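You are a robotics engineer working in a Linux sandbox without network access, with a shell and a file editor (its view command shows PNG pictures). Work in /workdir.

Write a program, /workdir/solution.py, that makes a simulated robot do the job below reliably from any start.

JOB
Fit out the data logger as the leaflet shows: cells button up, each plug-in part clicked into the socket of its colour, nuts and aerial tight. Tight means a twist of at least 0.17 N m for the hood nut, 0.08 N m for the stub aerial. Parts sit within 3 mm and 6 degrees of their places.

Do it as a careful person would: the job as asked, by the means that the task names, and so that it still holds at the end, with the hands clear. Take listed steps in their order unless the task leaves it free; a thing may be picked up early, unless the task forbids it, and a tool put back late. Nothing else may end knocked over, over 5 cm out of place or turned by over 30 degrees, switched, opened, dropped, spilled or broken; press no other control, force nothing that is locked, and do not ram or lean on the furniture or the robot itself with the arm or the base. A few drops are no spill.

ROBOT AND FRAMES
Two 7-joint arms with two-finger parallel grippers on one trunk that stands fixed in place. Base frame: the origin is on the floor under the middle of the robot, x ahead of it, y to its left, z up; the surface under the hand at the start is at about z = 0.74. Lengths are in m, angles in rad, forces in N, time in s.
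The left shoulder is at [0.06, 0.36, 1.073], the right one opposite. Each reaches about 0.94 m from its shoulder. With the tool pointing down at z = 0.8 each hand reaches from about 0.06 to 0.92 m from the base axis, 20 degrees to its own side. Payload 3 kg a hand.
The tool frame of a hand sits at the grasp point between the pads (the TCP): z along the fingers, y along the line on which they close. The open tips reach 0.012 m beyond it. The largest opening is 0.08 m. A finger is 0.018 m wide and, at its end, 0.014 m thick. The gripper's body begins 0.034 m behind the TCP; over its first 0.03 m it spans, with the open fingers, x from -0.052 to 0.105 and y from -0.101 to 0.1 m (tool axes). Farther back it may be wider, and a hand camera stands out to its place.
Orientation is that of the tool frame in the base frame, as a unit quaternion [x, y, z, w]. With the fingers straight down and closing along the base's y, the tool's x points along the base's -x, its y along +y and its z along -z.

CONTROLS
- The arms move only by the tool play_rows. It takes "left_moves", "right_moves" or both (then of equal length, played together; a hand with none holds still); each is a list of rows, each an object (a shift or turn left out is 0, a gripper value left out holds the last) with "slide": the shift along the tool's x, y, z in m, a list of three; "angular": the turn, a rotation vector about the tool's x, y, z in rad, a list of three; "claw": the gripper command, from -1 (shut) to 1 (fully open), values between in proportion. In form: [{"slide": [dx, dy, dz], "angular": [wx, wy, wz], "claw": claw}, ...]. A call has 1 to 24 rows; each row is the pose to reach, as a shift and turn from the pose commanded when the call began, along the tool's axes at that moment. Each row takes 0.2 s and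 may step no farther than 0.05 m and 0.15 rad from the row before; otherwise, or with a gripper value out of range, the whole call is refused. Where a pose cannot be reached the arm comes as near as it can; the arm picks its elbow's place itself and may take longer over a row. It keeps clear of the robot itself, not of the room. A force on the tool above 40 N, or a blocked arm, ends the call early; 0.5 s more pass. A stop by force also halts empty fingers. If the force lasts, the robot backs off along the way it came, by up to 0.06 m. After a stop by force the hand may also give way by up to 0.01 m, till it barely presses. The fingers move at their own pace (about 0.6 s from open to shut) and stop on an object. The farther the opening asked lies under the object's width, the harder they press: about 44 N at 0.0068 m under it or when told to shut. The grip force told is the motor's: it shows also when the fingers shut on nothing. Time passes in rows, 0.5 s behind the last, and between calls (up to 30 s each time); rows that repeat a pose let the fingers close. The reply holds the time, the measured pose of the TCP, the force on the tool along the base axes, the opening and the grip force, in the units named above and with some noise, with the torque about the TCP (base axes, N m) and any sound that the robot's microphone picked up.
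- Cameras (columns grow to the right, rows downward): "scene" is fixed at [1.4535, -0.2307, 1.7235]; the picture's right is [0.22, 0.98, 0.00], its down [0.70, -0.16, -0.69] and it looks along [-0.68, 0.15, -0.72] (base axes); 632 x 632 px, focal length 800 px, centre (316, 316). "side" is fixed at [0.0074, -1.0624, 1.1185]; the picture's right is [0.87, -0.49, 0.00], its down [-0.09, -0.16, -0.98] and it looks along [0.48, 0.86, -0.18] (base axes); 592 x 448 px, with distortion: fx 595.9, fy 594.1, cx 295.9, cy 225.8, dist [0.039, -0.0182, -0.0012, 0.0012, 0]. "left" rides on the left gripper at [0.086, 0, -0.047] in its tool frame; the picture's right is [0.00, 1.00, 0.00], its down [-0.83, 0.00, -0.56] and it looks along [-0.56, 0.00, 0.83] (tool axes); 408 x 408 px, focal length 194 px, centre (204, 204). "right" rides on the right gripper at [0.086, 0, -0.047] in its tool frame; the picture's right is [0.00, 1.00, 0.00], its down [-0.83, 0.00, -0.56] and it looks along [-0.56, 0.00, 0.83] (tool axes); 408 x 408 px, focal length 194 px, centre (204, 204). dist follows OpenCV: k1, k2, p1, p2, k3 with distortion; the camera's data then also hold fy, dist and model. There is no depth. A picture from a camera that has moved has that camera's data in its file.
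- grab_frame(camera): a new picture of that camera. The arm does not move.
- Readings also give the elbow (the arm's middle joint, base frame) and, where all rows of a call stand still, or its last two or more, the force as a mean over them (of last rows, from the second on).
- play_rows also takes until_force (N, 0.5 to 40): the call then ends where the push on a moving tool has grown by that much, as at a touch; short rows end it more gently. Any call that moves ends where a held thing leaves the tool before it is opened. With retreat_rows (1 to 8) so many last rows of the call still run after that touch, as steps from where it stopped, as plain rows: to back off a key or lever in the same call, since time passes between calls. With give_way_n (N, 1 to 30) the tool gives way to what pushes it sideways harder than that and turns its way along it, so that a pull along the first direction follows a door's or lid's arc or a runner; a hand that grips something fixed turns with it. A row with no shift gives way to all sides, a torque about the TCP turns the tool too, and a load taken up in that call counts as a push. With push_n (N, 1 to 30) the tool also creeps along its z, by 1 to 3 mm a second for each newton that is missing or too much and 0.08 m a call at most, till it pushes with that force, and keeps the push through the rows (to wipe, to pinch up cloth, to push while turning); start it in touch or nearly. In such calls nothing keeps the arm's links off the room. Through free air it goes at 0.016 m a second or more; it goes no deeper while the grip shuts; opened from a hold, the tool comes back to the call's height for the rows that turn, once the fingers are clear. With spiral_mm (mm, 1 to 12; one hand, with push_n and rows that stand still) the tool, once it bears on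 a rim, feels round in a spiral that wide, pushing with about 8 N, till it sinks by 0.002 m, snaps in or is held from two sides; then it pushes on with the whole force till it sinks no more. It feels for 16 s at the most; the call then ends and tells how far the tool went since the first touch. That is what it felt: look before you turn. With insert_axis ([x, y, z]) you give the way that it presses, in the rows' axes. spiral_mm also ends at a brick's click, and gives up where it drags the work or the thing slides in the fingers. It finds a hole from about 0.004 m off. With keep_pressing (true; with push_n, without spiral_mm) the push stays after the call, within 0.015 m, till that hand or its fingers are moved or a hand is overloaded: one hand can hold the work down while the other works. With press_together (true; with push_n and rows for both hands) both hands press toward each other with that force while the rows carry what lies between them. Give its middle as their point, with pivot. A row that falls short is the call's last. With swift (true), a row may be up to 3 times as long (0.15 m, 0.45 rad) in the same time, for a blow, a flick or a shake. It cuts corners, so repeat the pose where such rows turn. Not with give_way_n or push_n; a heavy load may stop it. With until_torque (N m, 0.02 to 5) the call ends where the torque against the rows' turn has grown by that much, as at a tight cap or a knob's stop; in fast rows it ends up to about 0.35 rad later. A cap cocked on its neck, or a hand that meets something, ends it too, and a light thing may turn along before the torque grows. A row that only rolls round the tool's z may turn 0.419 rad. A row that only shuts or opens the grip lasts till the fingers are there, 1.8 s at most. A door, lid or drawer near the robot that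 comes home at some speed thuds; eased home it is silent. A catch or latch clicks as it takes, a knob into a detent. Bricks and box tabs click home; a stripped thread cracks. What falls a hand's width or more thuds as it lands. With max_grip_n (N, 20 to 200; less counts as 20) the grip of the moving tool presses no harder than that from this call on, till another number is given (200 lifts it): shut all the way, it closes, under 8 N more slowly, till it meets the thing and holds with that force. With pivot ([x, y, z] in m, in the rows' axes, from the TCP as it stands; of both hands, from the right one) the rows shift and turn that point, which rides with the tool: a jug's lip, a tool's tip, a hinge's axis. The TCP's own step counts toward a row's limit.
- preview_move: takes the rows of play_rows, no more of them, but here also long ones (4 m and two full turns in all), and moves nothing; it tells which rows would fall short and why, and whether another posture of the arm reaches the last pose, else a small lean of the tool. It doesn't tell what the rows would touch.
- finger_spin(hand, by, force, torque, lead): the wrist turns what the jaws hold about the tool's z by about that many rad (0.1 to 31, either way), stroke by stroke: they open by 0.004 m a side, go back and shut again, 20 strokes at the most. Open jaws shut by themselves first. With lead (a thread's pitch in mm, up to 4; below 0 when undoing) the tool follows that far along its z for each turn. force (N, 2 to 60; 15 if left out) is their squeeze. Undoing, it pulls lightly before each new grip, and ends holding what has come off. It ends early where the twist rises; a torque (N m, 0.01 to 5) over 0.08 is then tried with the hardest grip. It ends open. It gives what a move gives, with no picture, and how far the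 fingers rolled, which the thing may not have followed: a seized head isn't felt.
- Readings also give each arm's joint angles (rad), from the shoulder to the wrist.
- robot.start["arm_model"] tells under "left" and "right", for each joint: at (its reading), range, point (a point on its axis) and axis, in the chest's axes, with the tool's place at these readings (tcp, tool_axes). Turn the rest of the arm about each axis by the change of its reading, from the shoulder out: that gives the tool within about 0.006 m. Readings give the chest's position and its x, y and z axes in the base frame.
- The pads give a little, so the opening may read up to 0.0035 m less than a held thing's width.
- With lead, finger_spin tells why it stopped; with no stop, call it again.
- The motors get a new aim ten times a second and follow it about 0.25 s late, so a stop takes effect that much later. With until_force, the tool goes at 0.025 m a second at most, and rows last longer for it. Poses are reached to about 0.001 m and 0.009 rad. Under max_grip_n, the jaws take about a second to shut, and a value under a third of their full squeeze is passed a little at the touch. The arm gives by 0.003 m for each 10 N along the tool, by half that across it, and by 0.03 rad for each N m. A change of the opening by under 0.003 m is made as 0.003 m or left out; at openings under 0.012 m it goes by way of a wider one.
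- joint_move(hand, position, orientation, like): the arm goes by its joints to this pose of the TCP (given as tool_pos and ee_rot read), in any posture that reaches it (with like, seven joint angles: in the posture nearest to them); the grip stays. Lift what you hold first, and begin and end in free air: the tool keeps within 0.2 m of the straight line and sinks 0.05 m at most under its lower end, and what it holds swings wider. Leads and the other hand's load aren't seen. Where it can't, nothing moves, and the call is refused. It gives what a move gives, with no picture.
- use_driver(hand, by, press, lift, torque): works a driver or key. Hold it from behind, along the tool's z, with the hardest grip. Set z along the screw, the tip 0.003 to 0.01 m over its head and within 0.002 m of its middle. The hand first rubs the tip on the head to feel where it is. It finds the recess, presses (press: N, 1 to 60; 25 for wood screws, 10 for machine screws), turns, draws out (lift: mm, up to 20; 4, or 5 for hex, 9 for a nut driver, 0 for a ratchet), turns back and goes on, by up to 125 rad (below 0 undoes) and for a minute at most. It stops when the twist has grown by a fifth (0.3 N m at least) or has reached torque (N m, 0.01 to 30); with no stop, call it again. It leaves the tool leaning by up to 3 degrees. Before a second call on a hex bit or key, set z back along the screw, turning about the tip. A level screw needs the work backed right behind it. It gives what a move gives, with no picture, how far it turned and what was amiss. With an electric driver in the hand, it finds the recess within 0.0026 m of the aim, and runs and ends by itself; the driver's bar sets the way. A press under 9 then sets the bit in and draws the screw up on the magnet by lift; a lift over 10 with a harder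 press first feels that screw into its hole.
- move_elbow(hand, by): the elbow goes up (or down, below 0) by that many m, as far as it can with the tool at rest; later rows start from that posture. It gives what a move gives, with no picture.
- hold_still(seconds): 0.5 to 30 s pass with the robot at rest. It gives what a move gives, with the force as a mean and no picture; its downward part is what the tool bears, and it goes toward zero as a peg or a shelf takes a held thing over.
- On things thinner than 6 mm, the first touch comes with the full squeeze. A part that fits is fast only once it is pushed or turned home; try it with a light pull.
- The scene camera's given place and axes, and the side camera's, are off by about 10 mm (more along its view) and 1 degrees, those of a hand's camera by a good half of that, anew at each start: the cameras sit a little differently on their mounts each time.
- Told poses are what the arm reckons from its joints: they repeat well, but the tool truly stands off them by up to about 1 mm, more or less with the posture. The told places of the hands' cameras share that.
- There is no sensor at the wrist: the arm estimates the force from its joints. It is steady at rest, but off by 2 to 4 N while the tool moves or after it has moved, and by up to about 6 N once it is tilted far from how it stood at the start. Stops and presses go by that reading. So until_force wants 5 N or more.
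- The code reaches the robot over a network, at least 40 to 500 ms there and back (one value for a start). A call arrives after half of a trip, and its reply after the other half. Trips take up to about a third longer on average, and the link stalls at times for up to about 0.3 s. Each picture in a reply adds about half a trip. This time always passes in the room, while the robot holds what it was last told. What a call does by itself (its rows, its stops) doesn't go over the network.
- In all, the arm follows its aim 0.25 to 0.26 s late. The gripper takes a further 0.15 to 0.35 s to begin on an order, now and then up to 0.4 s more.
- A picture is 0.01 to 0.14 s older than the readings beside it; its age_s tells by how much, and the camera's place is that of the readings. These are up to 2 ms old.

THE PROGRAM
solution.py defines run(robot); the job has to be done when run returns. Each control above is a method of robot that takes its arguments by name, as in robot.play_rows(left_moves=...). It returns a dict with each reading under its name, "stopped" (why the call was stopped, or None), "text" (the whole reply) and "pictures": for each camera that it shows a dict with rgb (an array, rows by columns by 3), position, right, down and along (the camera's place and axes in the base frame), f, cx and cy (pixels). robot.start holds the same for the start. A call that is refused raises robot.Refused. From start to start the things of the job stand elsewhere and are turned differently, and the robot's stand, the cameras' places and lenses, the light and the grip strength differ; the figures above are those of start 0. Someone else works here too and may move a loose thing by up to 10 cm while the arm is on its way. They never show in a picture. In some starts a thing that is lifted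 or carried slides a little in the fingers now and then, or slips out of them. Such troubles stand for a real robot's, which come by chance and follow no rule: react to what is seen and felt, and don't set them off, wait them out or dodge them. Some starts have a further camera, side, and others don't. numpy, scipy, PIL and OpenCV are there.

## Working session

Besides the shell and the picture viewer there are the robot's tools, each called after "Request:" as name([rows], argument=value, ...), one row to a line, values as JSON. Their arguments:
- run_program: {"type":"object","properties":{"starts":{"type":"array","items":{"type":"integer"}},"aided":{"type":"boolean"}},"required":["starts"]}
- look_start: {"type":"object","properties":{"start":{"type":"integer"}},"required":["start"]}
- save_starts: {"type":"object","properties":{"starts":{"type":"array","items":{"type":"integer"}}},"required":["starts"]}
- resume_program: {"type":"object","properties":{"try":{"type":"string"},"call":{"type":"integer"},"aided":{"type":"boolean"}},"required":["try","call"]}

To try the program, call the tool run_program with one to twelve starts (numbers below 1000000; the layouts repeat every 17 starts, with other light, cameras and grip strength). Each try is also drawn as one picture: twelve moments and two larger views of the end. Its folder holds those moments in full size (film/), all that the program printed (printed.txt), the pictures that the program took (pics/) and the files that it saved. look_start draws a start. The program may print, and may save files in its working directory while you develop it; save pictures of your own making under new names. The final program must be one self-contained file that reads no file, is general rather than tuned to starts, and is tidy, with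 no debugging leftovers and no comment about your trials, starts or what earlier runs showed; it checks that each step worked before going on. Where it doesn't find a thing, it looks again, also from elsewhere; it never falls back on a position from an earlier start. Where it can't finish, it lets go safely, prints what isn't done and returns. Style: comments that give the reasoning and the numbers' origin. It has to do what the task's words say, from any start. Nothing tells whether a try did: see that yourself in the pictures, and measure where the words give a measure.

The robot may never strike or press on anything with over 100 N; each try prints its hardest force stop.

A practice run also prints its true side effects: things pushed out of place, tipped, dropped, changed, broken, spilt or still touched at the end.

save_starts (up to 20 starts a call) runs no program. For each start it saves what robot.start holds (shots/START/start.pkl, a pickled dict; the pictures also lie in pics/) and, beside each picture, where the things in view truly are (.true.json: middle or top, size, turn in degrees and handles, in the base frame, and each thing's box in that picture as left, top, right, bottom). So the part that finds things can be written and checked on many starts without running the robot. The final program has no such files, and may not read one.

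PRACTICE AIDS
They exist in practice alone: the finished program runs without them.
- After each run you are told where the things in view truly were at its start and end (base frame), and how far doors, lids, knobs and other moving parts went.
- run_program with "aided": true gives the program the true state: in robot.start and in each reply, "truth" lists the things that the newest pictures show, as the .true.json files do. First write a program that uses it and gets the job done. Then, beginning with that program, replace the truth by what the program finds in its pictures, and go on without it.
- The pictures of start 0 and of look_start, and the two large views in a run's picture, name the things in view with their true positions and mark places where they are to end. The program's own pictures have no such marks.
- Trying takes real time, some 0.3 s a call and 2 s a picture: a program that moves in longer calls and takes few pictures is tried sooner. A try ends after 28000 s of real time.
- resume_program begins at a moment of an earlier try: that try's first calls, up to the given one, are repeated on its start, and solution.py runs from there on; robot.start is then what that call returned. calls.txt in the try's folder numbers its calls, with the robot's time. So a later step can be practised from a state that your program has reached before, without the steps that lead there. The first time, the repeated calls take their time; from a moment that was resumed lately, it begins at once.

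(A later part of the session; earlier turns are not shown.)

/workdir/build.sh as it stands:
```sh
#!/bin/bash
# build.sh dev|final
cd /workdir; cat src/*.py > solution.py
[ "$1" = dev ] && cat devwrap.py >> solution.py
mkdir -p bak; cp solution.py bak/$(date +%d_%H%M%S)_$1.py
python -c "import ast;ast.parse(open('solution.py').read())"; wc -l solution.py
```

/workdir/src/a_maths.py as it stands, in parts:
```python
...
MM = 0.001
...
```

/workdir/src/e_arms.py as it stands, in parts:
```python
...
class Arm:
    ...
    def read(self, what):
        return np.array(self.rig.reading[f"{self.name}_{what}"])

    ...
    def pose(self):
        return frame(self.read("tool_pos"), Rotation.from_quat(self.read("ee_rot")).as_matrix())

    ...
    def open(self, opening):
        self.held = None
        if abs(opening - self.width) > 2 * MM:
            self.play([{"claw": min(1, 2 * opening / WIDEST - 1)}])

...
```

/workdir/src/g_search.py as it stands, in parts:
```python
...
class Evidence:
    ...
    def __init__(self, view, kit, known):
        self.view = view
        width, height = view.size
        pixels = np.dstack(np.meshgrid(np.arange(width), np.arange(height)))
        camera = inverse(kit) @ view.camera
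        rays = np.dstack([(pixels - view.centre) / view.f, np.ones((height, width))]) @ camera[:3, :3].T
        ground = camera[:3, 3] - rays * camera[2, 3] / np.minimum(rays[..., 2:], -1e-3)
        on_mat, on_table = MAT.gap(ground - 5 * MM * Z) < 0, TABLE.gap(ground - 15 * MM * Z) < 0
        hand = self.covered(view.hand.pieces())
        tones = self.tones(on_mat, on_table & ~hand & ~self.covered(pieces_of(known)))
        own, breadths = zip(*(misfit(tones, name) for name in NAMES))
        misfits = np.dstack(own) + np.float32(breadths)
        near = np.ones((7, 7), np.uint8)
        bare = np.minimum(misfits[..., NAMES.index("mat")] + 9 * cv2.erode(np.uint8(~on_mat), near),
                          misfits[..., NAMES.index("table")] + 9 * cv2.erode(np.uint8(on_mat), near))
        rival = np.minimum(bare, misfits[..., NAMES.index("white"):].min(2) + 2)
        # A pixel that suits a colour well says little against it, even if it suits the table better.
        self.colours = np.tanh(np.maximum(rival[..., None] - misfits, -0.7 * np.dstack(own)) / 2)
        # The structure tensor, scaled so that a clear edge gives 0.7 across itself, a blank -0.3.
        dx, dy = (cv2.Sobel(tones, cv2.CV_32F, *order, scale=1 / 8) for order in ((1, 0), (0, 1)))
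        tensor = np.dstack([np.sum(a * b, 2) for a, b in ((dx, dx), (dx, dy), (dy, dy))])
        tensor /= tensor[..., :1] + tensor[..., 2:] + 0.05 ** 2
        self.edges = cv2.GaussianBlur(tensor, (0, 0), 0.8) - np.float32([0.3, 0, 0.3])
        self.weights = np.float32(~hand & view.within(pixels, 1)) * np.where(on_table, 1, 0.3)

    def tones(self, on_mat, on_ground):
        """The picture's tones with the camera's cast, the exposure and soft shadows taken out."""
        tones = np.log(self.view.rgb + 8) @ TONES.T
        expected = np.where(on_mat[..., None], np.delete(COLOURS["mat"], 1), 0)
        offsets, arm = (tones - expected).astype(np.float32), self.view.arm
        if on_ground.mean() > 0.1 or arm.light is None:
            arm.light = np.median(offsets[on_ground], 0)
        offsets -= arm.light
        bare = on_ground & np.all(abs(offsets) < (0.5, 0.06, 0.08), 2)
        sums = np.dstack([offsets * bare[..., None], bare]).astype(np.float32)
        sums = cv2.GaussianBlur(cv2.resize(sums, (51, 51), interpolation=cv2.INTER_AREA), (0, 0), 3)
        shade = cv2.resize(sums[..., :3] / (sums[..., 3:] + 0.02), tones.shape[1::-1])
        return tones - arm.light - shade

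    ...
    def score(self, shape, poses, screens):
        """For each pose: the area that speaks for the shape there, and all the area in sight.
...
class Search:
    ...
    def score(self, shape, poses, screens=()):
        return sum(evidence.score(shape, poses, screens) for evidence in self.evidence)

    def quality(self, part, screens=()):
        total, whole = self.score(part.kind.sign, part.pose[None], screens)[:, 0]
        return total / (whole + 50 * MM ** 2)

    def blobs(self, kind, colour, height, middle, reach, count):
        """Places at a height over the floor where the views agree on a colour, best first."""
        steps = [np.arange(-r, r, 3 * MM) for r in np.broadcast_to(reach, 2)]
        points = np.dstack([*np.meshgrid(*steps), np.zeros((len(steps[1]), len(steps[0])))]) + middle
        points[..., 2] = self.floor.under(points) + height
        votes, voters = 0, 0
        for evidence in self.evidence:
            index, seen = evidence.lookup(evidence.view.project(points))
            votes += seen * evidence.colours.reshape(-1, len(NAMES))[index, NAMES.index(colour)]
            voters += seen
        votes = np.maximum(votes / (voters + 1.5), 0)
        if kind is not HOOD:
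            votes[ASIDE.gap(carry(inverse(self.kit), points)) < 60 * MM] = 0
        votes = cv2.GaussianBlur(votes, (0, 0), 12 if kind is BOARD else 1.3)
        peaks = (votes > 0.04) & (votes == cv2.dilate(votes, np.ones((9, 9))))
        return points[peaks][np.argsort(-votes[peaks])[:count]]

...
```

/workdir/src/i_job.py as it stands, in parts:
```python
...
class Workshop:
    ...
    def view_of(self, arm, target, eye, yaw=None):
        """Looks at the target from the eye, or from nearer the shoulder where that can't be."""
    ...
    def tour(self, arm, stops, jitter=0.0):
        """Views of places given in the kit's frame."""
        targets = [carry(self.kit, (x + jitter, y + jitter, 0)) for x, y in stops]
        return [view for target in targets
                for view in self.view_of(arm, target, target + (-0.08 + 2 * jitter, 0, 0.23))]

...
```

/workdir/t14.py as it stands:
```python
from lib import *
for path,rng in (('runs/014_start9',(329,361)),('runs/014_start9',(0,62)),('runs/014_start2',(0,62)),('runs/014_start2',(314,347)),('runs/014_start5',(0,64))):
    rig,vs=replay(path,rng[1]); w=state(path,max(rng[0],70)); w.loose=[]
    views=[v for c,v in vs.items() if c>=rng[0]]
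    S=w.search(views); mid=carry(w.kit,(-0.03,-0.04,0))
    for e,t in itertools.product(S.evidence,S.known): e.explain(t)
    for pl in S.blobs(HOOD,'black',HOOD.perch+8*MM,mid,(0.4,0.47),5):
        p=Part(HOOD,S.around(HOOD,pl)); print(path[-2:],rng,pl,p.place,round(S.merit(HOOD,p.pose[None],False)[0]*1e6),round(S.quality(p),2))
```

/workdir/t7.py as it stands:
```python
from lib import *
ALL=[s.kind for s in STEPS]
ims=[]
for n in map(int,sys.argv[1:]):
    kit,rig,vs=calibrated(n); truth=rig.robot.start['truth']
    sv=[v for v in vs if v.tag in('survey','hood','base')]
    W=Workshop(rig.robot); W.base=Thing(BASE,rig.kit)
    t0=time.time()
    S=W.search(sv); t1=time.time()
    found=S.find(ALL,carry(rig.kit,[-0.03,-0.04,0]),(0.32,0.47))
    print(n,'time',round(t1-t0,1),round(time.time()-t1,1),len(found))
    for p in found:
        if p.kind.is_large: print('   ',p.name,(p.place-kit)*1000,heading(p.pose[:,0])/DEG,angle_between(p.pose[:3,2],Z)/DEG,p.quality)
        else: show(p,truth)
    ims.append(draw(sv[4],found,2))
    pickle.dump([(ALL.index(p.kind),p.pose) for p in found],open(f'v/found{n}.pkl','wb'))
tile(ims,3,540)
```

View /workdir/v/a.png

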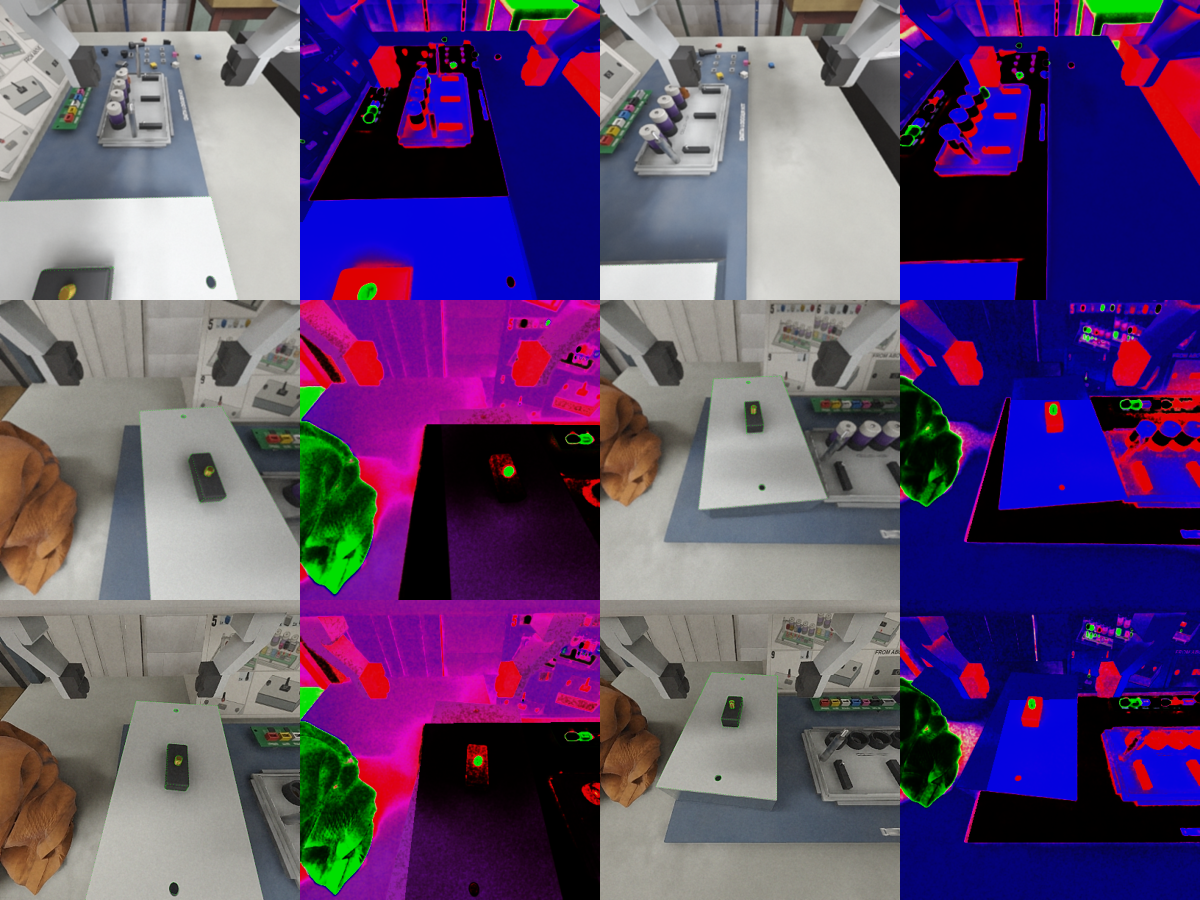

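```bash
cd /workdir; python - <<'EOF'
p='src/g_search.py'; s=open(p).read()
s=s.replace('''        if on_ground.mean() > 0.1 or arm.light is None:
            arm.light = np.median(offsets[on_ground], 0)
''','''        if arm.light is None:
            table = on_ground & ~on_mat
            arm.light = np.median(offsets[table if table.mean() > 0.02 else on_ground], 0)
        # The hood may hide most of the mat; its tint gives it away.
        on_ground = on_ground & np.all(abs(offsets - arm.light)[..., 1:] < (0.07, 0.11), 2)
        if on_ground.mean() > 0.1:
            arm.light = np.median(offsets[on_ground], 0)
''')
s=s.replace('''        self.weights = np.float32(~hand''','''        self.on_table = on_table
        self.weights = np.float32(~hand''')
s=s.replace('''            votes += seen * evidence.colours''','''            seen *= evidence.on_table.ravel()[index]
            votes += seen * evidence.colours''')
open(p,'w').write(s)
p='src/i_job.py'; s=open(p).read()
s=s.replace("self.view_of(arm, target, target + (-0.08 + 2 * jitter, 0, 0.23))]","self.view_of(arm, target, target + (-0.08 + 2 * jitter, 0, 0.23), 0)]")
open(p,'w').write(s)
EOF
python t14.py 2>&1 | tail -30; python t7.py 2 4 11 2>&1 | tail -40; ./build.sh dev
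(while true; do echo $(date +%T) $(free -m | sed -n 2p) $(ps -eo pcpu,rss,cmd --sort=-rss | grep -v grep | head -4 | cut -c1-50); sleep 60; done > mon.txt 2>&1 &)
```

```text
t9 (329, 361) [0.29 0.14 0.81] [0.28 0.17 0.74] 481 0.33
t9 (329, 361) [0.29 0.14 0.81] [0.28 0.17 0.74] 480 0.33
t9 (329, 361) [0.29 0.16 0.81] [0.28 0.17 0.74] 470 0.32
t9 (329, 361) [0.29 0.16 0.81] [0.28 0.16 0.74] 460 0.31
t9 (329, 361) [0.29 0.16 0.81] [0.28 0.16 0.74] 448 0.3
t9 (0, 62) [0.63 0.36 0.82] [0.64 0.36 0.75] 5894 0.46
t9 (0, 62) [0.66 0.36 0.82] [0.64 0.36 0.75] 5437 0.43
t9 (0, 62) [0.33 0.23 0.81] [0.32 0.24 0.74] 145 0.12
t9 (0, 62) [ 0.34 -0.1   0.81] [ 0.33 -0.11  0.74] 333 0.36
t9 (0, 62) [ 0.34 -0.14  0.81] [ 0.33 -0.11  0.74] 337 0.37
t2 (0, 62) [0.69 0.33 0.82] [0.7  0.33 0.75] 7344 0.57
t2 (0, 62) [0.72 0.34 0.82] [0.7  0.33 0.75] 7473 0.57
t2 (0, 62) [ 0.39 -0.1   0.81] [ 0.38 -0.09  0.74] 316 0.32
t2 (0, 62) [ 0.39 -0.07  0.81] [ 0.38 -0.06  0.74] 347 0.36
t2 (0, 62) [ 0.39 -0.05  0.81] [ 0.38 -0.05  0.74] 352 0.36
t2 (314, 347) [0.69 0.32 0.82] [0.7  0.33 0.75] 4721 0.64
t2 (314, 347) [0.72 0.32 0.82] [0.7  0.33 0.75] 4699 0.64
t2 (314, 347) [0.62 0.12 0.83] [0.57 0.12 0.76] -235 -0.17
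t2 (314, 347) [0.58 0.5  0.81] [0.56 0.54 0.74] 38 0.17
t2 (314, 347) [ 0.56 -0.31  0.81] [ 0.53 -0.31  0.74] -1492 -0.32
t5 (0, 64) [0.65 0.36 0.82] [0.66 0.36 0.75] 6988 0.55
t5 (0, 64) [0.68 0.35 0.82] [0.66 0.36 0.75] 7112 0.56
t5 (0, 64) [ 0.33 -0.12  0.81] [ 0.32 -0.11  0.74] 273 0.3
t5 (0, 64) [ 0.33 -0.09  0.81] [ 0.32 -0.11  0.74] 274 0.3
t5 (0, 64) [ 0.33 -0.05  0.81] [ 0.32 -0.09  0.74] 256 0.26
2 time 1.9 28.0 17
    circuit board [146.44   0.58  12.88] 0.014850649966001587 0.22702625413998653 0.48152909861418014
    hood [ 40.06 237.42   1.08] -84.78606191170267 0.10689806682804796 0.5931824776492269
    aerial   [ 768.66 -198.69  759.23] tilt 96 0.38
4 time 1.8 27.4 17
    circuit board [146.43   0.25  12.77] 0.29770077411368345 0.16752171124416756 0.5091602295703318
    hood [ 92.47 304.45  -0.42] -92.08859780615356 4.169238550437368 0.5771196365041589
    aerial   [ 652.1  -261.92  759.8 ] tilt 96 0.48
    white pl [-0.41 -0.4   0.53] tilt 0/0 dyaw -1 0.29
11 time 1.7 25.8 17
    circuit board [147.2   -0.57  11.89] -0.2781185217028895 0.18060996805223647 0.5090481158625959
    hood [ 64.11 298.83   1.03] 86.7959104326877 0.05539089756251291 0.629943105596625
    aerial   [ 704.26 -190.49  782.91] tilt 0 0.46
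    radio mo [-0.98 -2.02  0.25] tilt 81/79 dyaw 2 0.2
2016 solution.py
```

```bash
cd /workdir; python - <<'EOF'
p='src/g_search.py'; s=open(p).read()
s=s.replace('''        total, whole = self.score(part.kind.sign, part.pose[None], screens)[:, 0]
        return total / (whole + 50 * MM ** 2)
''','''        """The share of what shows of the part that speaks for it; less where only a scrap shows."""
        total, whole = self.score(part.kind.sign, part.pose[None], screens)[:, 0]
        return total / (whole + (2500 if part.kind.is_large else 50) * MM ** 2)
''')
open(p,'w').write(s)
EOF
./build.sh dev
```

```text
2017 solution.py
```

Request:
run_program(starts=[0,2,5,9,12,13], aided=true)

```text
start 0: the program ran to its end; ended at 1837 s after 863 calls; force stops 3, the hardest at 66 N; side effects: none; picture: runs/015_start0/film.png
truly, at the start (base frame, m): lithium cell middle [0.758, -0.058, 0.775], turned -147.0 degrees; lithium cell middle [0.636, -0.075, 0.775], turned 53.0 degrees; lithium cell middle [0.842, -0.219, 0.753], turned -106.0 degrees; lithium cell middle [0.82, -0.239, 0.765], turned 60.0 degrees; desiccant canister middle [0.718, -0.266, 0.768], turned 144.0 degrees; circuit board middle [0.757, 0.09, 0.768], turned -90.0 degrees; logger hood middle [0.645, 0.355, 0.797], turned 0.0 degrees; terminal plug middle [0.504, -0.233, 0.756], turned -149.0 degrees; terminal plug middle [0.563, -0.091, 0.756], turned 73.0 degrees; terminal plug middle [0.472, -0.103, 0.749], turned 100.0 degrees; terminal plug middle [0.518, -0.137, 0.756], turned 14.0 degrees; blade fuse middle [0.422, -0.151, 0.746], turned 101.0 degrees; memory module middle [0.589, -0.264, 0.756], turned -16.0 degrees; radio module middle [0.642, -0.252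, 0.756], turned 122.0 degrees; hood nut middle [0.628, -0.123, 0.76], turned -1.0 degrees; hood nut middle [0.66, -0.165, 0.76], turned 41.0 degrees
truly, at the end (base frame, m): lithium cell middle [0.646, 0.13, 0.784], turned -138.0 degrees; lithium cell middle [0.646, 0.17, 0.784], turned 74.0 degrees; lithium cell middle [0.842, -0.219, 0.753], turned -106.0 degrees; lithium cell middle [0.647, 0.09, 0.784], turned 76.0 degrees; desiccant canister middle [0.646, 0.01, 0.776], turned 162.0 degrees; circuit board middle [0.577, 0.09, 0.776], turned -90.0 degrees; logger hood middle [0.61, 0.09, 0.805], turned -90.0 degrees; terminal plug middle [0.571, 0.162, 0.786], turned 89.0 degrees; terminal plug middle [0.571, 0.139, 0.786], turned 90.0 degrees; terminal plug middle [0.472, -0.101, 0.746], turned 99.0 degrees; terminal plug middle [0.571, 0.093, 0.786], turned 90.0 degrees; blade fuse middle [0.571, 0.071, 0.785], turned 91.0 degrees; memory module middle [0.571, 0.047, 0.79], turned 90.0 degrees; radio module middle [0.571, 0.02, 0.792], turned 90.0 degrees; hood nut middle [0.61, -0.021, 0.834], turned -27.0 degrees; hood nut middle [0.609, 0.201, 0.834], turned 104.0 degrees
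SKIPPED cell 4
SKIPPED white plug

start 2: the program ran to its end; ended at 2270 s after 974 calls; force stops 0; side effects: none; picture: runs/015_start2/film.png
truly, at the start (base frame, m): lithium cell middle [0.815, -0.075, 0.775], turned -90.0 degrees; lithium cell middle [0.815, -0.13, 0.775], turned -90.0 degrees; lithium cell middle [0.886, -0.162, 0.765], turned -160.0 degrees; lithium cell middle [0.875, -0.283, 0.765], turned 30.0 degrees; desiccant canister middle [0.734, -0.143, 0.768], turned 155.0 degrees; circuit board middle [0.807, 0.09, 0.768], turned -90.0 degrees; logger hood middle [0.7, 0.327, 0.797], turned 5.0 degrees; terminal plug middle [0.598, -0.336, 0.746], turned -6.0 degrees; terminal plug middle [0.549, -0.173, 0.756], turned 153.0 degrees; terminal plug middle [0.634, -0.086, 0.756], turned -113.0 degrees; terminal plug middle [0.587, -0.088, 0.756], turned -180.0 degrees; blade fuse middle [0.462, -0.196, 0.746], turned -179.0 degrees; memory module middle [0.519, -0.238, 0.746], turned -39.0 degrees; radio module middle [0.692, -0.118, 0.756], turned -13.0 degrees; hood nut middle [0.78, -0.252, 0.76], turned -18.0 degrees; hood nut middle [0.697, -0.215, 0.76], turned -158.0 degrees
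truly, at the end (base frame, m): lithium cell middle [0.696, 0.13, 0.784], turned 124.0 degrees; lithium cell middle [0.696, 0.17, 0.784], turned -136.0 degrees; lithium cell middle [0.696, 0.049, 0.784], turned 46.0 degrees; lithium cell middle [0.696, 0.09, 0.784], turned -114.0 degrees; desiccant canister middle [0.696, 0.01, 0.776], turned 171.0 degrees; circuit board middle [0.627, 0.09, 0.776], turned -90.0 degrees; logger hood middle [0.66, 0.09, 0.805], turned -90.0 degrees; terminal plug middle [0.621, 0.162, 0.786], turned 90.0 degrees; terminal plug middle [0.621, 0.138, 0.786], turned 90.0 degrees; terminal plug middle [0.621, 0.116, 0.786], turned 90.0 degrees; terminal plug middle [0.621, 0.093, 0.786], turned 90.0 degrees; blade fuse middle [0.621, 0.071, 0.786], turned 89.0 degrees; memory module middle [0.519, -0.238, 0.746], turned -39.0 degrees; radio module middle [0.621, 0.02, 0.791], turned 90.0 degrees; hood nut middle [0.659, 0.201, 0.834], turned -95.0 degrees; hood nut middle [0.659, -0.021, 0.834], turned 176.0 degrees
SKIPPED memory module
CRASH            ~~~~~~~~~~^^^^^^^^^^^^^^^^^^^^^^^^^^^^^^^^^^^
  File "solution.py", line 1051, in blobs
    votes[ASIDE.gap(carry(inverse(self.kit), points)) < 60 * MM] = 0
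    ~~~~~^^^^^^^^^^^^^^^^^^^^^^^^^^^^^^^^^^^^^^^^^^^^^^^^^^^^^^^
TypeError: 'numpy.float64' object does not support item assignment

start 5: the program ran to its end; ended at 2345 s after 1009 calls; force stops 0; side effects: none; picture: runs/015_start5/film.png
truly, at the start (base frame, m): lithium cell middle [0.783, -0.039, 0.775], turned -149.0 degrees; lithium cell middle [0.765, -0.13, 0.775], turned -90.0 degrees; lithium cell middle [0.855, -0.188, 0.765], turned 63.0 degrees; lithium cell middle [0.747, -0.206, 0.775], turned 76.0 degrees; desiccant canister middle [0.705, -0.24, 0.768], turned -90.0 degrees; circuit board middle [0.757, 0.09, 0.768], turned -90.0 degrees; logger hood middle [0.661, 0.358, 0.797], turned -6.0 degrees; terminal plug middle [0.647, -0.285, 0.746], turned -78.0 degrees; terminal plug middle [0.507, -0.182, 0.756], turned -139.0 degrees; terminal plug middle [0.579, -0.181, 0.756], turned 85.0 degrees; terminal plug middle [0.466, -0.112, 0.746], turned -7.0 degrees; blade fuse middle [0.563, -0.101, 0.756], turned -45.0 degrees; memory module middle [0.389, -0.252, 0.746], turned 168.0 degrees; radio module middle [0.711, -0.101, 0.756], turned 106.0 degrees; hood nut middle [0.64, -0.206, 0.76], turned 148.0 degrees; hood nut middle [0.643, -0.118, 0.76], turned 0.0 degrees
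truly, at the end (base frame, m): lithium cell middle [0.647, 0.09, 0.784], turned -105.0 degrees; lithium cell middle [0.646, 0.17, 0.784], turned -36.0 degrees; lithium cell middle [0.646, 0.05, 0.784], turned -75.0 degrees; lithium cell middle [0.646, 0.13, 0.784], turned 116.0 degrees; desiccant canister middle [0.646, 0.01, 0.776], turned -90.0 degrees; circuit board middle [0.578, 0.091, 0.776], turned -90.0 degrees; logger hood middle [0.61, 0.09, 0.805], turned -90.0 degrees; terminal plug middle [0.572, 0.163, 0.786], turned 90.0 degrees; terminal plug middle [0.572, 0.14, 0.786], turned 90.0 degrees; terminal plug middle [0.572, 0.116, 0.786], turned 90.0 degrees; terminal plug middle [0.572, 0.094, 0.786], turned 89.0 degrees; blade fuse middle [0.572, 0.072, 0.785], turned 90.0 degrees; memory module middle [0.572, 0.054, 0.794], turned 90.0 degrees; radio module middle [0.572, 0.02, 0.791], turned 90.0 degrees; hood nut middle [0.61, 0.201, 0.834], turned 146.0 degrees; hood nut middle [0.609, -0.021, 0.834], turned -35.0 degrees

start 9: the program ran to its end; ended at 2037 s after 886 calls; force stops 0; side effects: none; picture: runs/015_start9/film.png
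truly, at the start (base frame, m): lithium cell middle [0.765, -0.125, 0.775], turned -90.0 degrees; lithium cell middle [0.765, -0.18, 0.775], turned -90.0 degrees; lithium cell middle [0.82, -0.237, 0.765], turned -91.0 degrees; lithium cell middle [0.777, -0.316, 0.775], turned 152.0 degrees; desiccant canister middle [0.727, -0.344, 0.75], turned 176.0 degrees; circuit board middle [0.757, 0.04, 0.768], turned -90.0 degrees; logger hood middle [0.639, 0.365, 0.797], turned -179.0 degrees; terminal plug middle [0.604, -0.385, 0.746], turned -100.0 degrees; terminal plug middle [0.567, -0.135, 0.756], turned 26.0 degrees; terminal plug middle [0.5, -0.147, 0.756], turned -132.0 degrees; terminal plug middle [0.408, -0.218, 0.746], turned 19.0 degrees; blade fuse middle [0.489, -0.218, 0.756], turned 89.0 degrees; memory module middle [0.511, -0.341, 0.749], turned 156.0 degrees; radio module middle [0.669, -0.148, 0.756], turned 67.0 degrees; hood nut middle [0.667, -0.211, 0.76], turned -96.0 degrees; hood nut middle [0.737, -0.229, 0.76], turned -71.0 degrees
truly, at the end (base frame, m): lithium cell middle [0.647, 0.079, 0.784], turned -73.0 degrees; lithium cell middle [0.647, 0.04, 0.784], turned -74.0 degrees; lithium cell middle [0.647, 0.0, 0.784], turned -63.0 degrees; lithium cell middle [0.647, 0.119, 0.784], turned -144.0 degrees; desiccant canister middle [0.646, -0.04, 0.776], turned -121.0 degrees; circuit board middle [0.579, 0.039, 0.776], turned -90.0 degrees; logger hood middle [0.611, 0.04, 0.805], turned 90.0 degrees; terminal plug middle [0.573, 0.111, 0.786], turned 90.0 degrees; terminal plug middle [0.573, 0.088, 0.786], turned 90.0 degrees; terminal plug middle [0.573, 0.065, 0.786], turned 90.0 degrees; terminal plug middle [0.573, 0.042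, 0.786], turned 90.0 degrees; blade fuse middle [0.573, 0.02, 0.785], turned 89.0 degrees; memory module middle [0.573, -0.003, 0.79], turned -91.0 degrees; radio module middle [0.573, -0.031, 0.792], turned 89.0 degrees; hood nut middle [0.61, -0.071, 0.834], turned -75.0 degrees; hood nut middle [0.611, 0.151, 0.834], turned -48.0 degrees

start 12: the program ran to its end; ended at 163 s after 89 calls; force stops 0; side effects: none; picture: runs/015_start12/film.png
truly, at the start (base frame, m): lithium cell middle [0.79, -0.117, 0.775], turned 175.0 degrees; lithium cell middle [0.865, -0.18, 0.775], turned -90.0 degrees; lithium cell middle [0.846, -0.238, 0.775], turned 2.0 degrees; lithium cell middle [0.88, -0.307, 0.775], turned -87.0 degrees; desiccant canister middle [0.758, -0.165, 0.768], turned -74.0 degrees; circuit board middle [0.857, 0.04, 0.768], turned -90.0 degrees; logger hood middle [0.745, 0.305, 0.797], turned 0.0 degrees; terminal plug middle [0.618, -0.28, 0.756], turned 93.0 degrees; terminal plug middle [0.664, -0.134, 0.756], turned 49.0 degrees; terminal plug middle [0.663, -0.176, 0.756], turned 58.0 degrees; terminal plug middle [0.497, -0.179, 0.746], turned 72.0 degrees; blade fuse middle [0.467, -0.14, 0.746], turned -174.0 degrees; memory module middle [0.656, -0.386, 0.746], turned -106.0 degrees; radio module middle [0.741, -0.25, 0.756], turned -15.0 degrees; hood nut middle [0.804, -0.252, 0.76], turned 50.0 degrees; hood nut middle [0.793, -0.298, 0.76], turned -121.0 degrees
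truly, at the end (base frame, m): lithium cell middle [0.79, -0.117, 0.775], turned 175.0 degrees; lithium cell middle [0.865, -0.18, 0.775], turned -90.0 degrees; lithium cell middle [0.846, -0.238, 0.775], turned 2.0 degrees; lithium cell middle [0.88, -0.307, 0.775], turned -87.0 degrees; desiccant canister middle [0.758, -0.165, 0.768], turned -74.0 degrees; circuit board middle [0.857, 0.04, 0.768], turned -90.0 degrees; logger hood middle [0.745, 0.305, 0.797], turned 0.0 degrees; terminal plug middle [0.618, -0.28, 0.756], turned 93.0 degrees; terminal plug middle [0.664, -0.134, 0.756], turned 49.0 degrees; terminal plug middle [0.663, -0.176, 0.756], turned 58.0 degrees; terminal plug middle [0.497, -0.179, 0.746], turned 72.0 degrees; blade fuse middle [0.467, -0.14, 0.746], turned -174.0 degrees; memory module middle [0.656, -0.386, 0.746], turned -106.0 degrees; radio module middle [0.741, -0.25, 0.756], turned -15.0 degrees; hood nut middle [0.804, -0.252, 0.76], turned 50.0 degrees; hood nut middle [0.793, -0.298, 0.76], turned -121.0 degrees
SKIPPED cell 1
Giving up, as dev stop. Not done: cell 1, cell 2, cell 3, cell 4, desiccant canister, circuit board, blue plug, white plug, yellow plug, red plug, radio module, memory module, fuse, hood, nut 1, nut 2, aerial.

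start 13: the program ran to its end; ended at 1451 s after 930 calls; force stops 1, the hardest at 40 N; side effects: none; picture: runs/015_start13/film.png
truly, at the start (base frame, m): lithium cell middle [0.78, -0.183, 0.775], turned 153.0 degrees; lithium cell middle [0.677, -0.173, 0.775], turned 171.0 degrees; lithium cell middle [0.88, -0.269, 0.765], turned 124.0 degrees; lithium cell middle [0.822, -0.387, 0.765], turned 72.0 degrees; desiccant canister middle [0.762, -0.365, 0.768], turned -176.0 degrees; circuit board middle [0.807, -0.01, 0.768], turned -90.0 degrees; logger hood middle [0.695, 0.255, 0.797], turned 0.0 degrees; terminal plug middle [0.601, -0.435, 0.746], turned 18.0 degrees; terminal plug middle [0.57, -0.195, 0.756], turned 160.0 degrees; terminal plug middle [0.635, -0.178, 0.756], turned -168.0 degrees; terminal plug middle [0.46, -0.179, 0.746], turned 86.0 degrees; blade fuse middle [0.517, -0.181, 0.746], turned 65.0 degrees; memory module middle [0.439, -0.36, 0.746], turned 64.0 degrees; radio module middle [0.7, -0.325, 0.756], turned 140.0 degrees; hood nut middle [0.69, -0.415, 0.75], turned 47.0 degrees; hood nut middle [0.756, -0.275, 0.76], turned -21.0 degrees
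truly, at the end (base frame, m): lithium cell middle [0.696, 0.07, 0.784], turned -154.0 degrees; lithium cell middle [0.696, 0.029, 0.784], turned 162.0 degrees; lithium cell middle [0.696, -0.011, 0.784], turned -26.0 degrees; lithium cell middle [0.76, -0.066, 0.763], turned -160.0 degrees; desiccant canister middle [0.696, -0.09, 0.776], turned -148.0 degrees; circuit board middle [0.627, -0.011, 0.776], turned -90.0 degrees; logger hood middle [0.698, 0.223, 0.797], turned -12.0 degrees; terminal plug middle [0.621, 0.061, 0.786], turned 90.0 degrees; terminal plug middle [0.621, 0.038, 0.786], turned 90.0 degrees; terminal plug middle [0.621, 0.015, 0.786], turned 90.0 degrees; terminal plug middle [0.621, -0.008, 0.786], turned -90.0 degrees; blade fuse middle [0.62, -0.03, 0.786], turned 90.0 degrees; memory module middle [0.62, -0.053, 0.79], turned 89.0 degrees; radio module middle [0.621, -0.081, 0.792], turned 90.0 degrees; hood nut middle [0.69, -0.415, 0.75], turned 47.0 degrees; hood nut middle [0.756, -0.275, 0.76], turned -21.0 degrees
SKIPPED cell 4
SKIPPED hood
Giving up, as dev stop. Not done: hood, nut 1, nut 2, aerial.
```

```bash
cd /workdir
awk 'NR%8==1' mon.txt | cut -c1-200 | head -12; for n in 0 2 5 9 12 13; do echo == $n; grep -h "TROUBLE\|SKIP\|REFUSED\|END" runs/015_start$n/log.txt | sed 's/  */ /g' | cut -c1-170; done
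```

```text
== 0
[ 363.7 c220 p57] TROUBLE in pick : the right hand met something
[ 391.5 c238 p61] TROUBLE in pick : the right hand met something
[ 419.5 c256 p65] TROUBLE in pick : the right hand met something
[ 419.5 c256 p65] SKIPPED cell 4
[ 654.1 c405 p93] TROUBLE in travel : stopped (right hand): the force on the tool passed its limit at 54 N (the readings are from after the stop); the commanded pose is n
[ 661.6 c410 p94] TROUBLE in travel : stopped (right hand): the force on the tool passed its limit at 66 N (the readings are from after the stop); the commanded pose is n
[ 669.2 c415 p95] TROUBLE in travel : stopped (right hand): the force on the tool passed its limit at 58 N (the readings are from after the stop); the commanded pose is n
[ 669.2 c415 p95] SKIPPED white plug
[1104.6 c690 p141] REFUSED joint_move it found no way there; nothing moved
[1106.1 c692 p141] REFUSED joint_move it found no way there; nothing moved
[1836.6 c863 p171] END cpu 108
== 2
[ 766.4 c388 p81] TROUBLE in pick : the blue plug seems to have moved
[1141.2 c589 p117] REFUSED joint_move it found no way there; nothing moved
[1143.2 c591 p117] REFUSED joint_move it found no way there; nothing moved
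[1145.3 c593 p117] REFUSED joint_move it found no way there; nothing moved
[1145.3 c593 p117] TROUBLE in travel : the right arm's move was refused
[1426.1 c744 p145] TROUBLE in fetch : no hand can get at the memory module
[1439.4 c753 p148] TROUBLE in fetch : no hand can get at the memory module
[1454.2 c762 p151] TROUBLE in fetch : no hand can get at the memory module
[1454.2 c762 p151] SKIPPED memory module
[1545.0 c808 p159] TROUBLE in confirm : the fuse is not home
[2266.9 c972 p189] TROUBLE in tighten : the nut doesn't get tight
[2269.4 c974 p189] TROUBLE in travel : the right arm has no clear way
[2269.4 c974 p189] TROUBLE in travel : the right arm has no clear way
[2269.4 c974 p189] TROUBLE in travel : the right arm has no clear way
[2269.4 c974 p189] TROUBLE in travel : the right arm has no clear way
[2269.4 c974 p189] TROUBLE in travel : the right arm has no clear way
[2269.4 c974 p189] TROUBLE in travel : the right arm has no clear way
[2269.4 c974 p189] TROUBLE in travel : the right arm has no clear way
[2269.4 c974 p189] TROUBLE in travel : the right arm has no clear way
[2269.4 c974 p189] TROUBLE in travel : the right arm has no clear way
[2269.4 c974 p189] TROUBLE in travel : the right arm has no clear way
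[2269.4 c974 p189] TROUBLE in travel : the right arm has no clear way
[2269.4 c974 p189] TROUBLE in travel : the right arm has no clear way
[2269.4 c974 p189] TROUBLE in travel : the right arm has no clear way
[2269.4 c974 p189] TROUBLE in travel : the right arm has no clear way
[2269.4 c974 p189] TROUBLE in travel : the right arm has no clear way
[2269.4 c974 p189] TROUBLE in travel : the right arm has no clear way
[2269.4 c974 p189] TROUBLE in travel : the right arm has no clear way
[2269.4 c974 p189] TROUBLE in travel : the right arm has no clear way
[2269.4 c974 p189] TROUBLE in travel : the right arm has no clear way
[2269.4 c974 p189] TROUBLE in travel : the right arm has no clear way
[2269.4 c974 p189] TROUBLE in travel : the right arm has no clear way
[2269.4 c974 p189] TROUBLE in travel : the right arm has no clear way
[2269.4 c974 p189] TROUBLE in travel : the right arm has no clear way
[2269.4 c974 p189] TROUBLE in travel : the right arm has no clear way
[2269.4 c974 p189] TROUBLE in travel : the right arm has no clear way
[2269.4 c974 p189] TROUBLE in travel : the right arm has no clear way
[2269.4 c974 p189] TROUBLE in travel : the right arm has no clear way
[2269.4 c974 p189] TROUBLE in travel : the right arm has no clear way
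[2269.4 c974 p189] TROUBLE in travel : the right arm has no clear way
[2269.4 c974 p189] TROUBLE in travel : the right arm has no clear way
[2269.4 c974 p189] END cpu 136
== 5
[ 279.8 c139 p35] TROUBLE in pick : the cell left the fingers
[ 675.7 c358 p78] TROUBLE in travel : the blue plug left the fingers
[1239.2 c660 p132] TROUBLE in pick : the radio module seems to have moved
[1368.4 c730 p147] TROUBLE in pick : the memory module seems to have moved
[2345.2 c1009 p197] END cpu 124
== 9
[ 376.4 c206 p47] REFUSED joint_move it found no way there; nothing moved
[ 524.2 c293 p63] REFUSED joint_move it found no way there; nothing moved
[ 526.1 c295 p63] REFUSED joint_move it found no way there; nothing moved
[ 528.0 c297 p63] REFUSED joint_move it found no way there; nothing moved
[ 528.0 c297 p63] TROUBLE in travel : the right arm's move was refused
[1200.5 c670 p126] REFUSED joint_move it found no way there; nothing moved
[1202.4 c672 p126] REFUSED joint_move it found no way there; nothing moved
[1204.4 c674 p126] REFUSED joint_move it found no way there; nothing moved
[1204.4 c674 p126] TROUBLE in travel : the right arm's move was refused
[2036.7 c886 p163] END cpu 102
== 12
[ 130.7 c70 p22] TROUBLE in fetch : no hand can get at the circuit board
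[ 144.7 c79 p25] TROUBLE in fetch : no hand can get at the circuit board
[ 157.3 c88 p28] TROUBLE in fetch : no hand can get at the circuit board
[ 157.3 c88 p28] SKIPPED cell 1
[ 162.5 c89 p28] END cpu 43
== 13
[ 199.5 c115 p29] TROUBLE in travel : the cell left the fingers
[ 418.3 c256 p62] TROUBLE in fetch : no hand can get at the cell
[ 429.9 c265 p65] TROUBLE in fetch : no hand can get at the cell
[ 441.7 c274 p68] TROUBLE in fetch : no hand can get at the cell
[ 441.7 c274 p68] SKIPPED cell 4
[ 566.0 c358 p86] REFUSED joint_move it found no way there; nothing moved
[ 567.5 c360 p86] REFUSED joint_move it found no way there; nothing moved
[ 569.1 c362 p86] REFUSED joint_move it found no way there; nothing moved
[ 569.1 c362 p86] TROUBLE in travel : the right arm's move was refused
[ 641.6 c408 p93] TROUBLE in travel : the blue plug left the fingers
[1002.4 c642 p134] REFUSED joint_move it found no way there; nothing moved
[1003.8 c644 p134] REFUSED joint_move it found no way there; nothing moved
[1005.4 c646 p134] REFUSED joint_move it found no way there; nothing moved
[1005.4 c646 p134] TROUBLE in travel : the right arm's move was refused
[1199.1 c768 p155] REFUSED joint_move it found no way there; nothing moved
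[1200.7 c770 p155] REFUSED joint_move it found no way there; nothing moved
[1202.2 c772 p155] REFUSED joint_move it found no way there; nothing moved
[1202.2 c772 p155] TROUBLE in travel : the right arm's move was refused
[1325.1 c849 p168] REFUSED joint_move it found no way there; nothing moved
[1326.6 c851 p168] REFUSED joint_move it found no way there; nothing moved
[1328.2 c853 p168] REFUSED joint_move it found no way there; nothing moved
[1328.2 c853 p168] TROUBLE in travel : the right arm's move was refused
[1446.5 c928 p181] TROUBLE in travel : the hood left the fingers
[1446.5 c928 p181] SKIPPED hood
[1451.1 c930 p181] END cpu 110
```

```bash
cd /workdir; ls; ls runs; wc -l src/*.py devwrap.py; ps aux | grep -v grep | grep -E "mon|python" | head; cat lg.sh
```

```text
__pycache__
ba.py
bak
build.sh
cal0.pkl
collect.py
dev.py
devwrap.py
jq.py
kin.py
lg.sh
lib.py
m1.py
m2.pkl
m2.py
m3.pkl
m3.py
m4.py
m5.py
meas.py
mon.txt
pics
rec.py
runs
shots
solution.py
src
start0
t1.py
t10.py
t11.py
t12.py
t13.py
t14.py
t15.py
t2.py
t3.py
t4.py
t5.py
t6.py
t7.py
t8.py
t9.py
tr.py
v
vw.py
002_start0
003_start0
004_start0
005_start0
006_start0
007_start0
008_start0
009_start11
009_start14
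009_start2
009_start4
009_start7
009_start9
010_start2
010_start9
011_start9
012_start2
012_start5
012_start9
013_start2
014_start2
014_start5
014_start9
015_start0
015_start12
015_start13
015_start2
015_start5
015_start9
    92 src/a_maths.py
   181 src/b_solids.py
   145 src/c_kit.py
   177 src/d_vision.py
   189 src/e_arms.py
    55 src/f_calib.py
   320 src/g_search.py
   223 src/h_plans.py
   519 src/i_job.py
   116 devwrap.py
  2017 total
root      4761  0.0  0.0      0     0 ?        I    08:18   0:00 [kdamond.0]
#!/bin/bash
# lg.sh RUN START [from-call] [lines]: log without the survey lists
grep -v '^\[[^]]*\]       [a-z]' runs/$1_start$2/log.txt | awk -v c=${3:-0} '{ if (match($0,/ c[0-9]+ /)) n=substr($0,RSTART+2,RLENGTH-3)+0; if (n>=c) print }' | sed 's/  */ /g; s/hand out of reach, approached as far as the arm can//' | cut -c1-${W:-230} | head -${4:-60}
```

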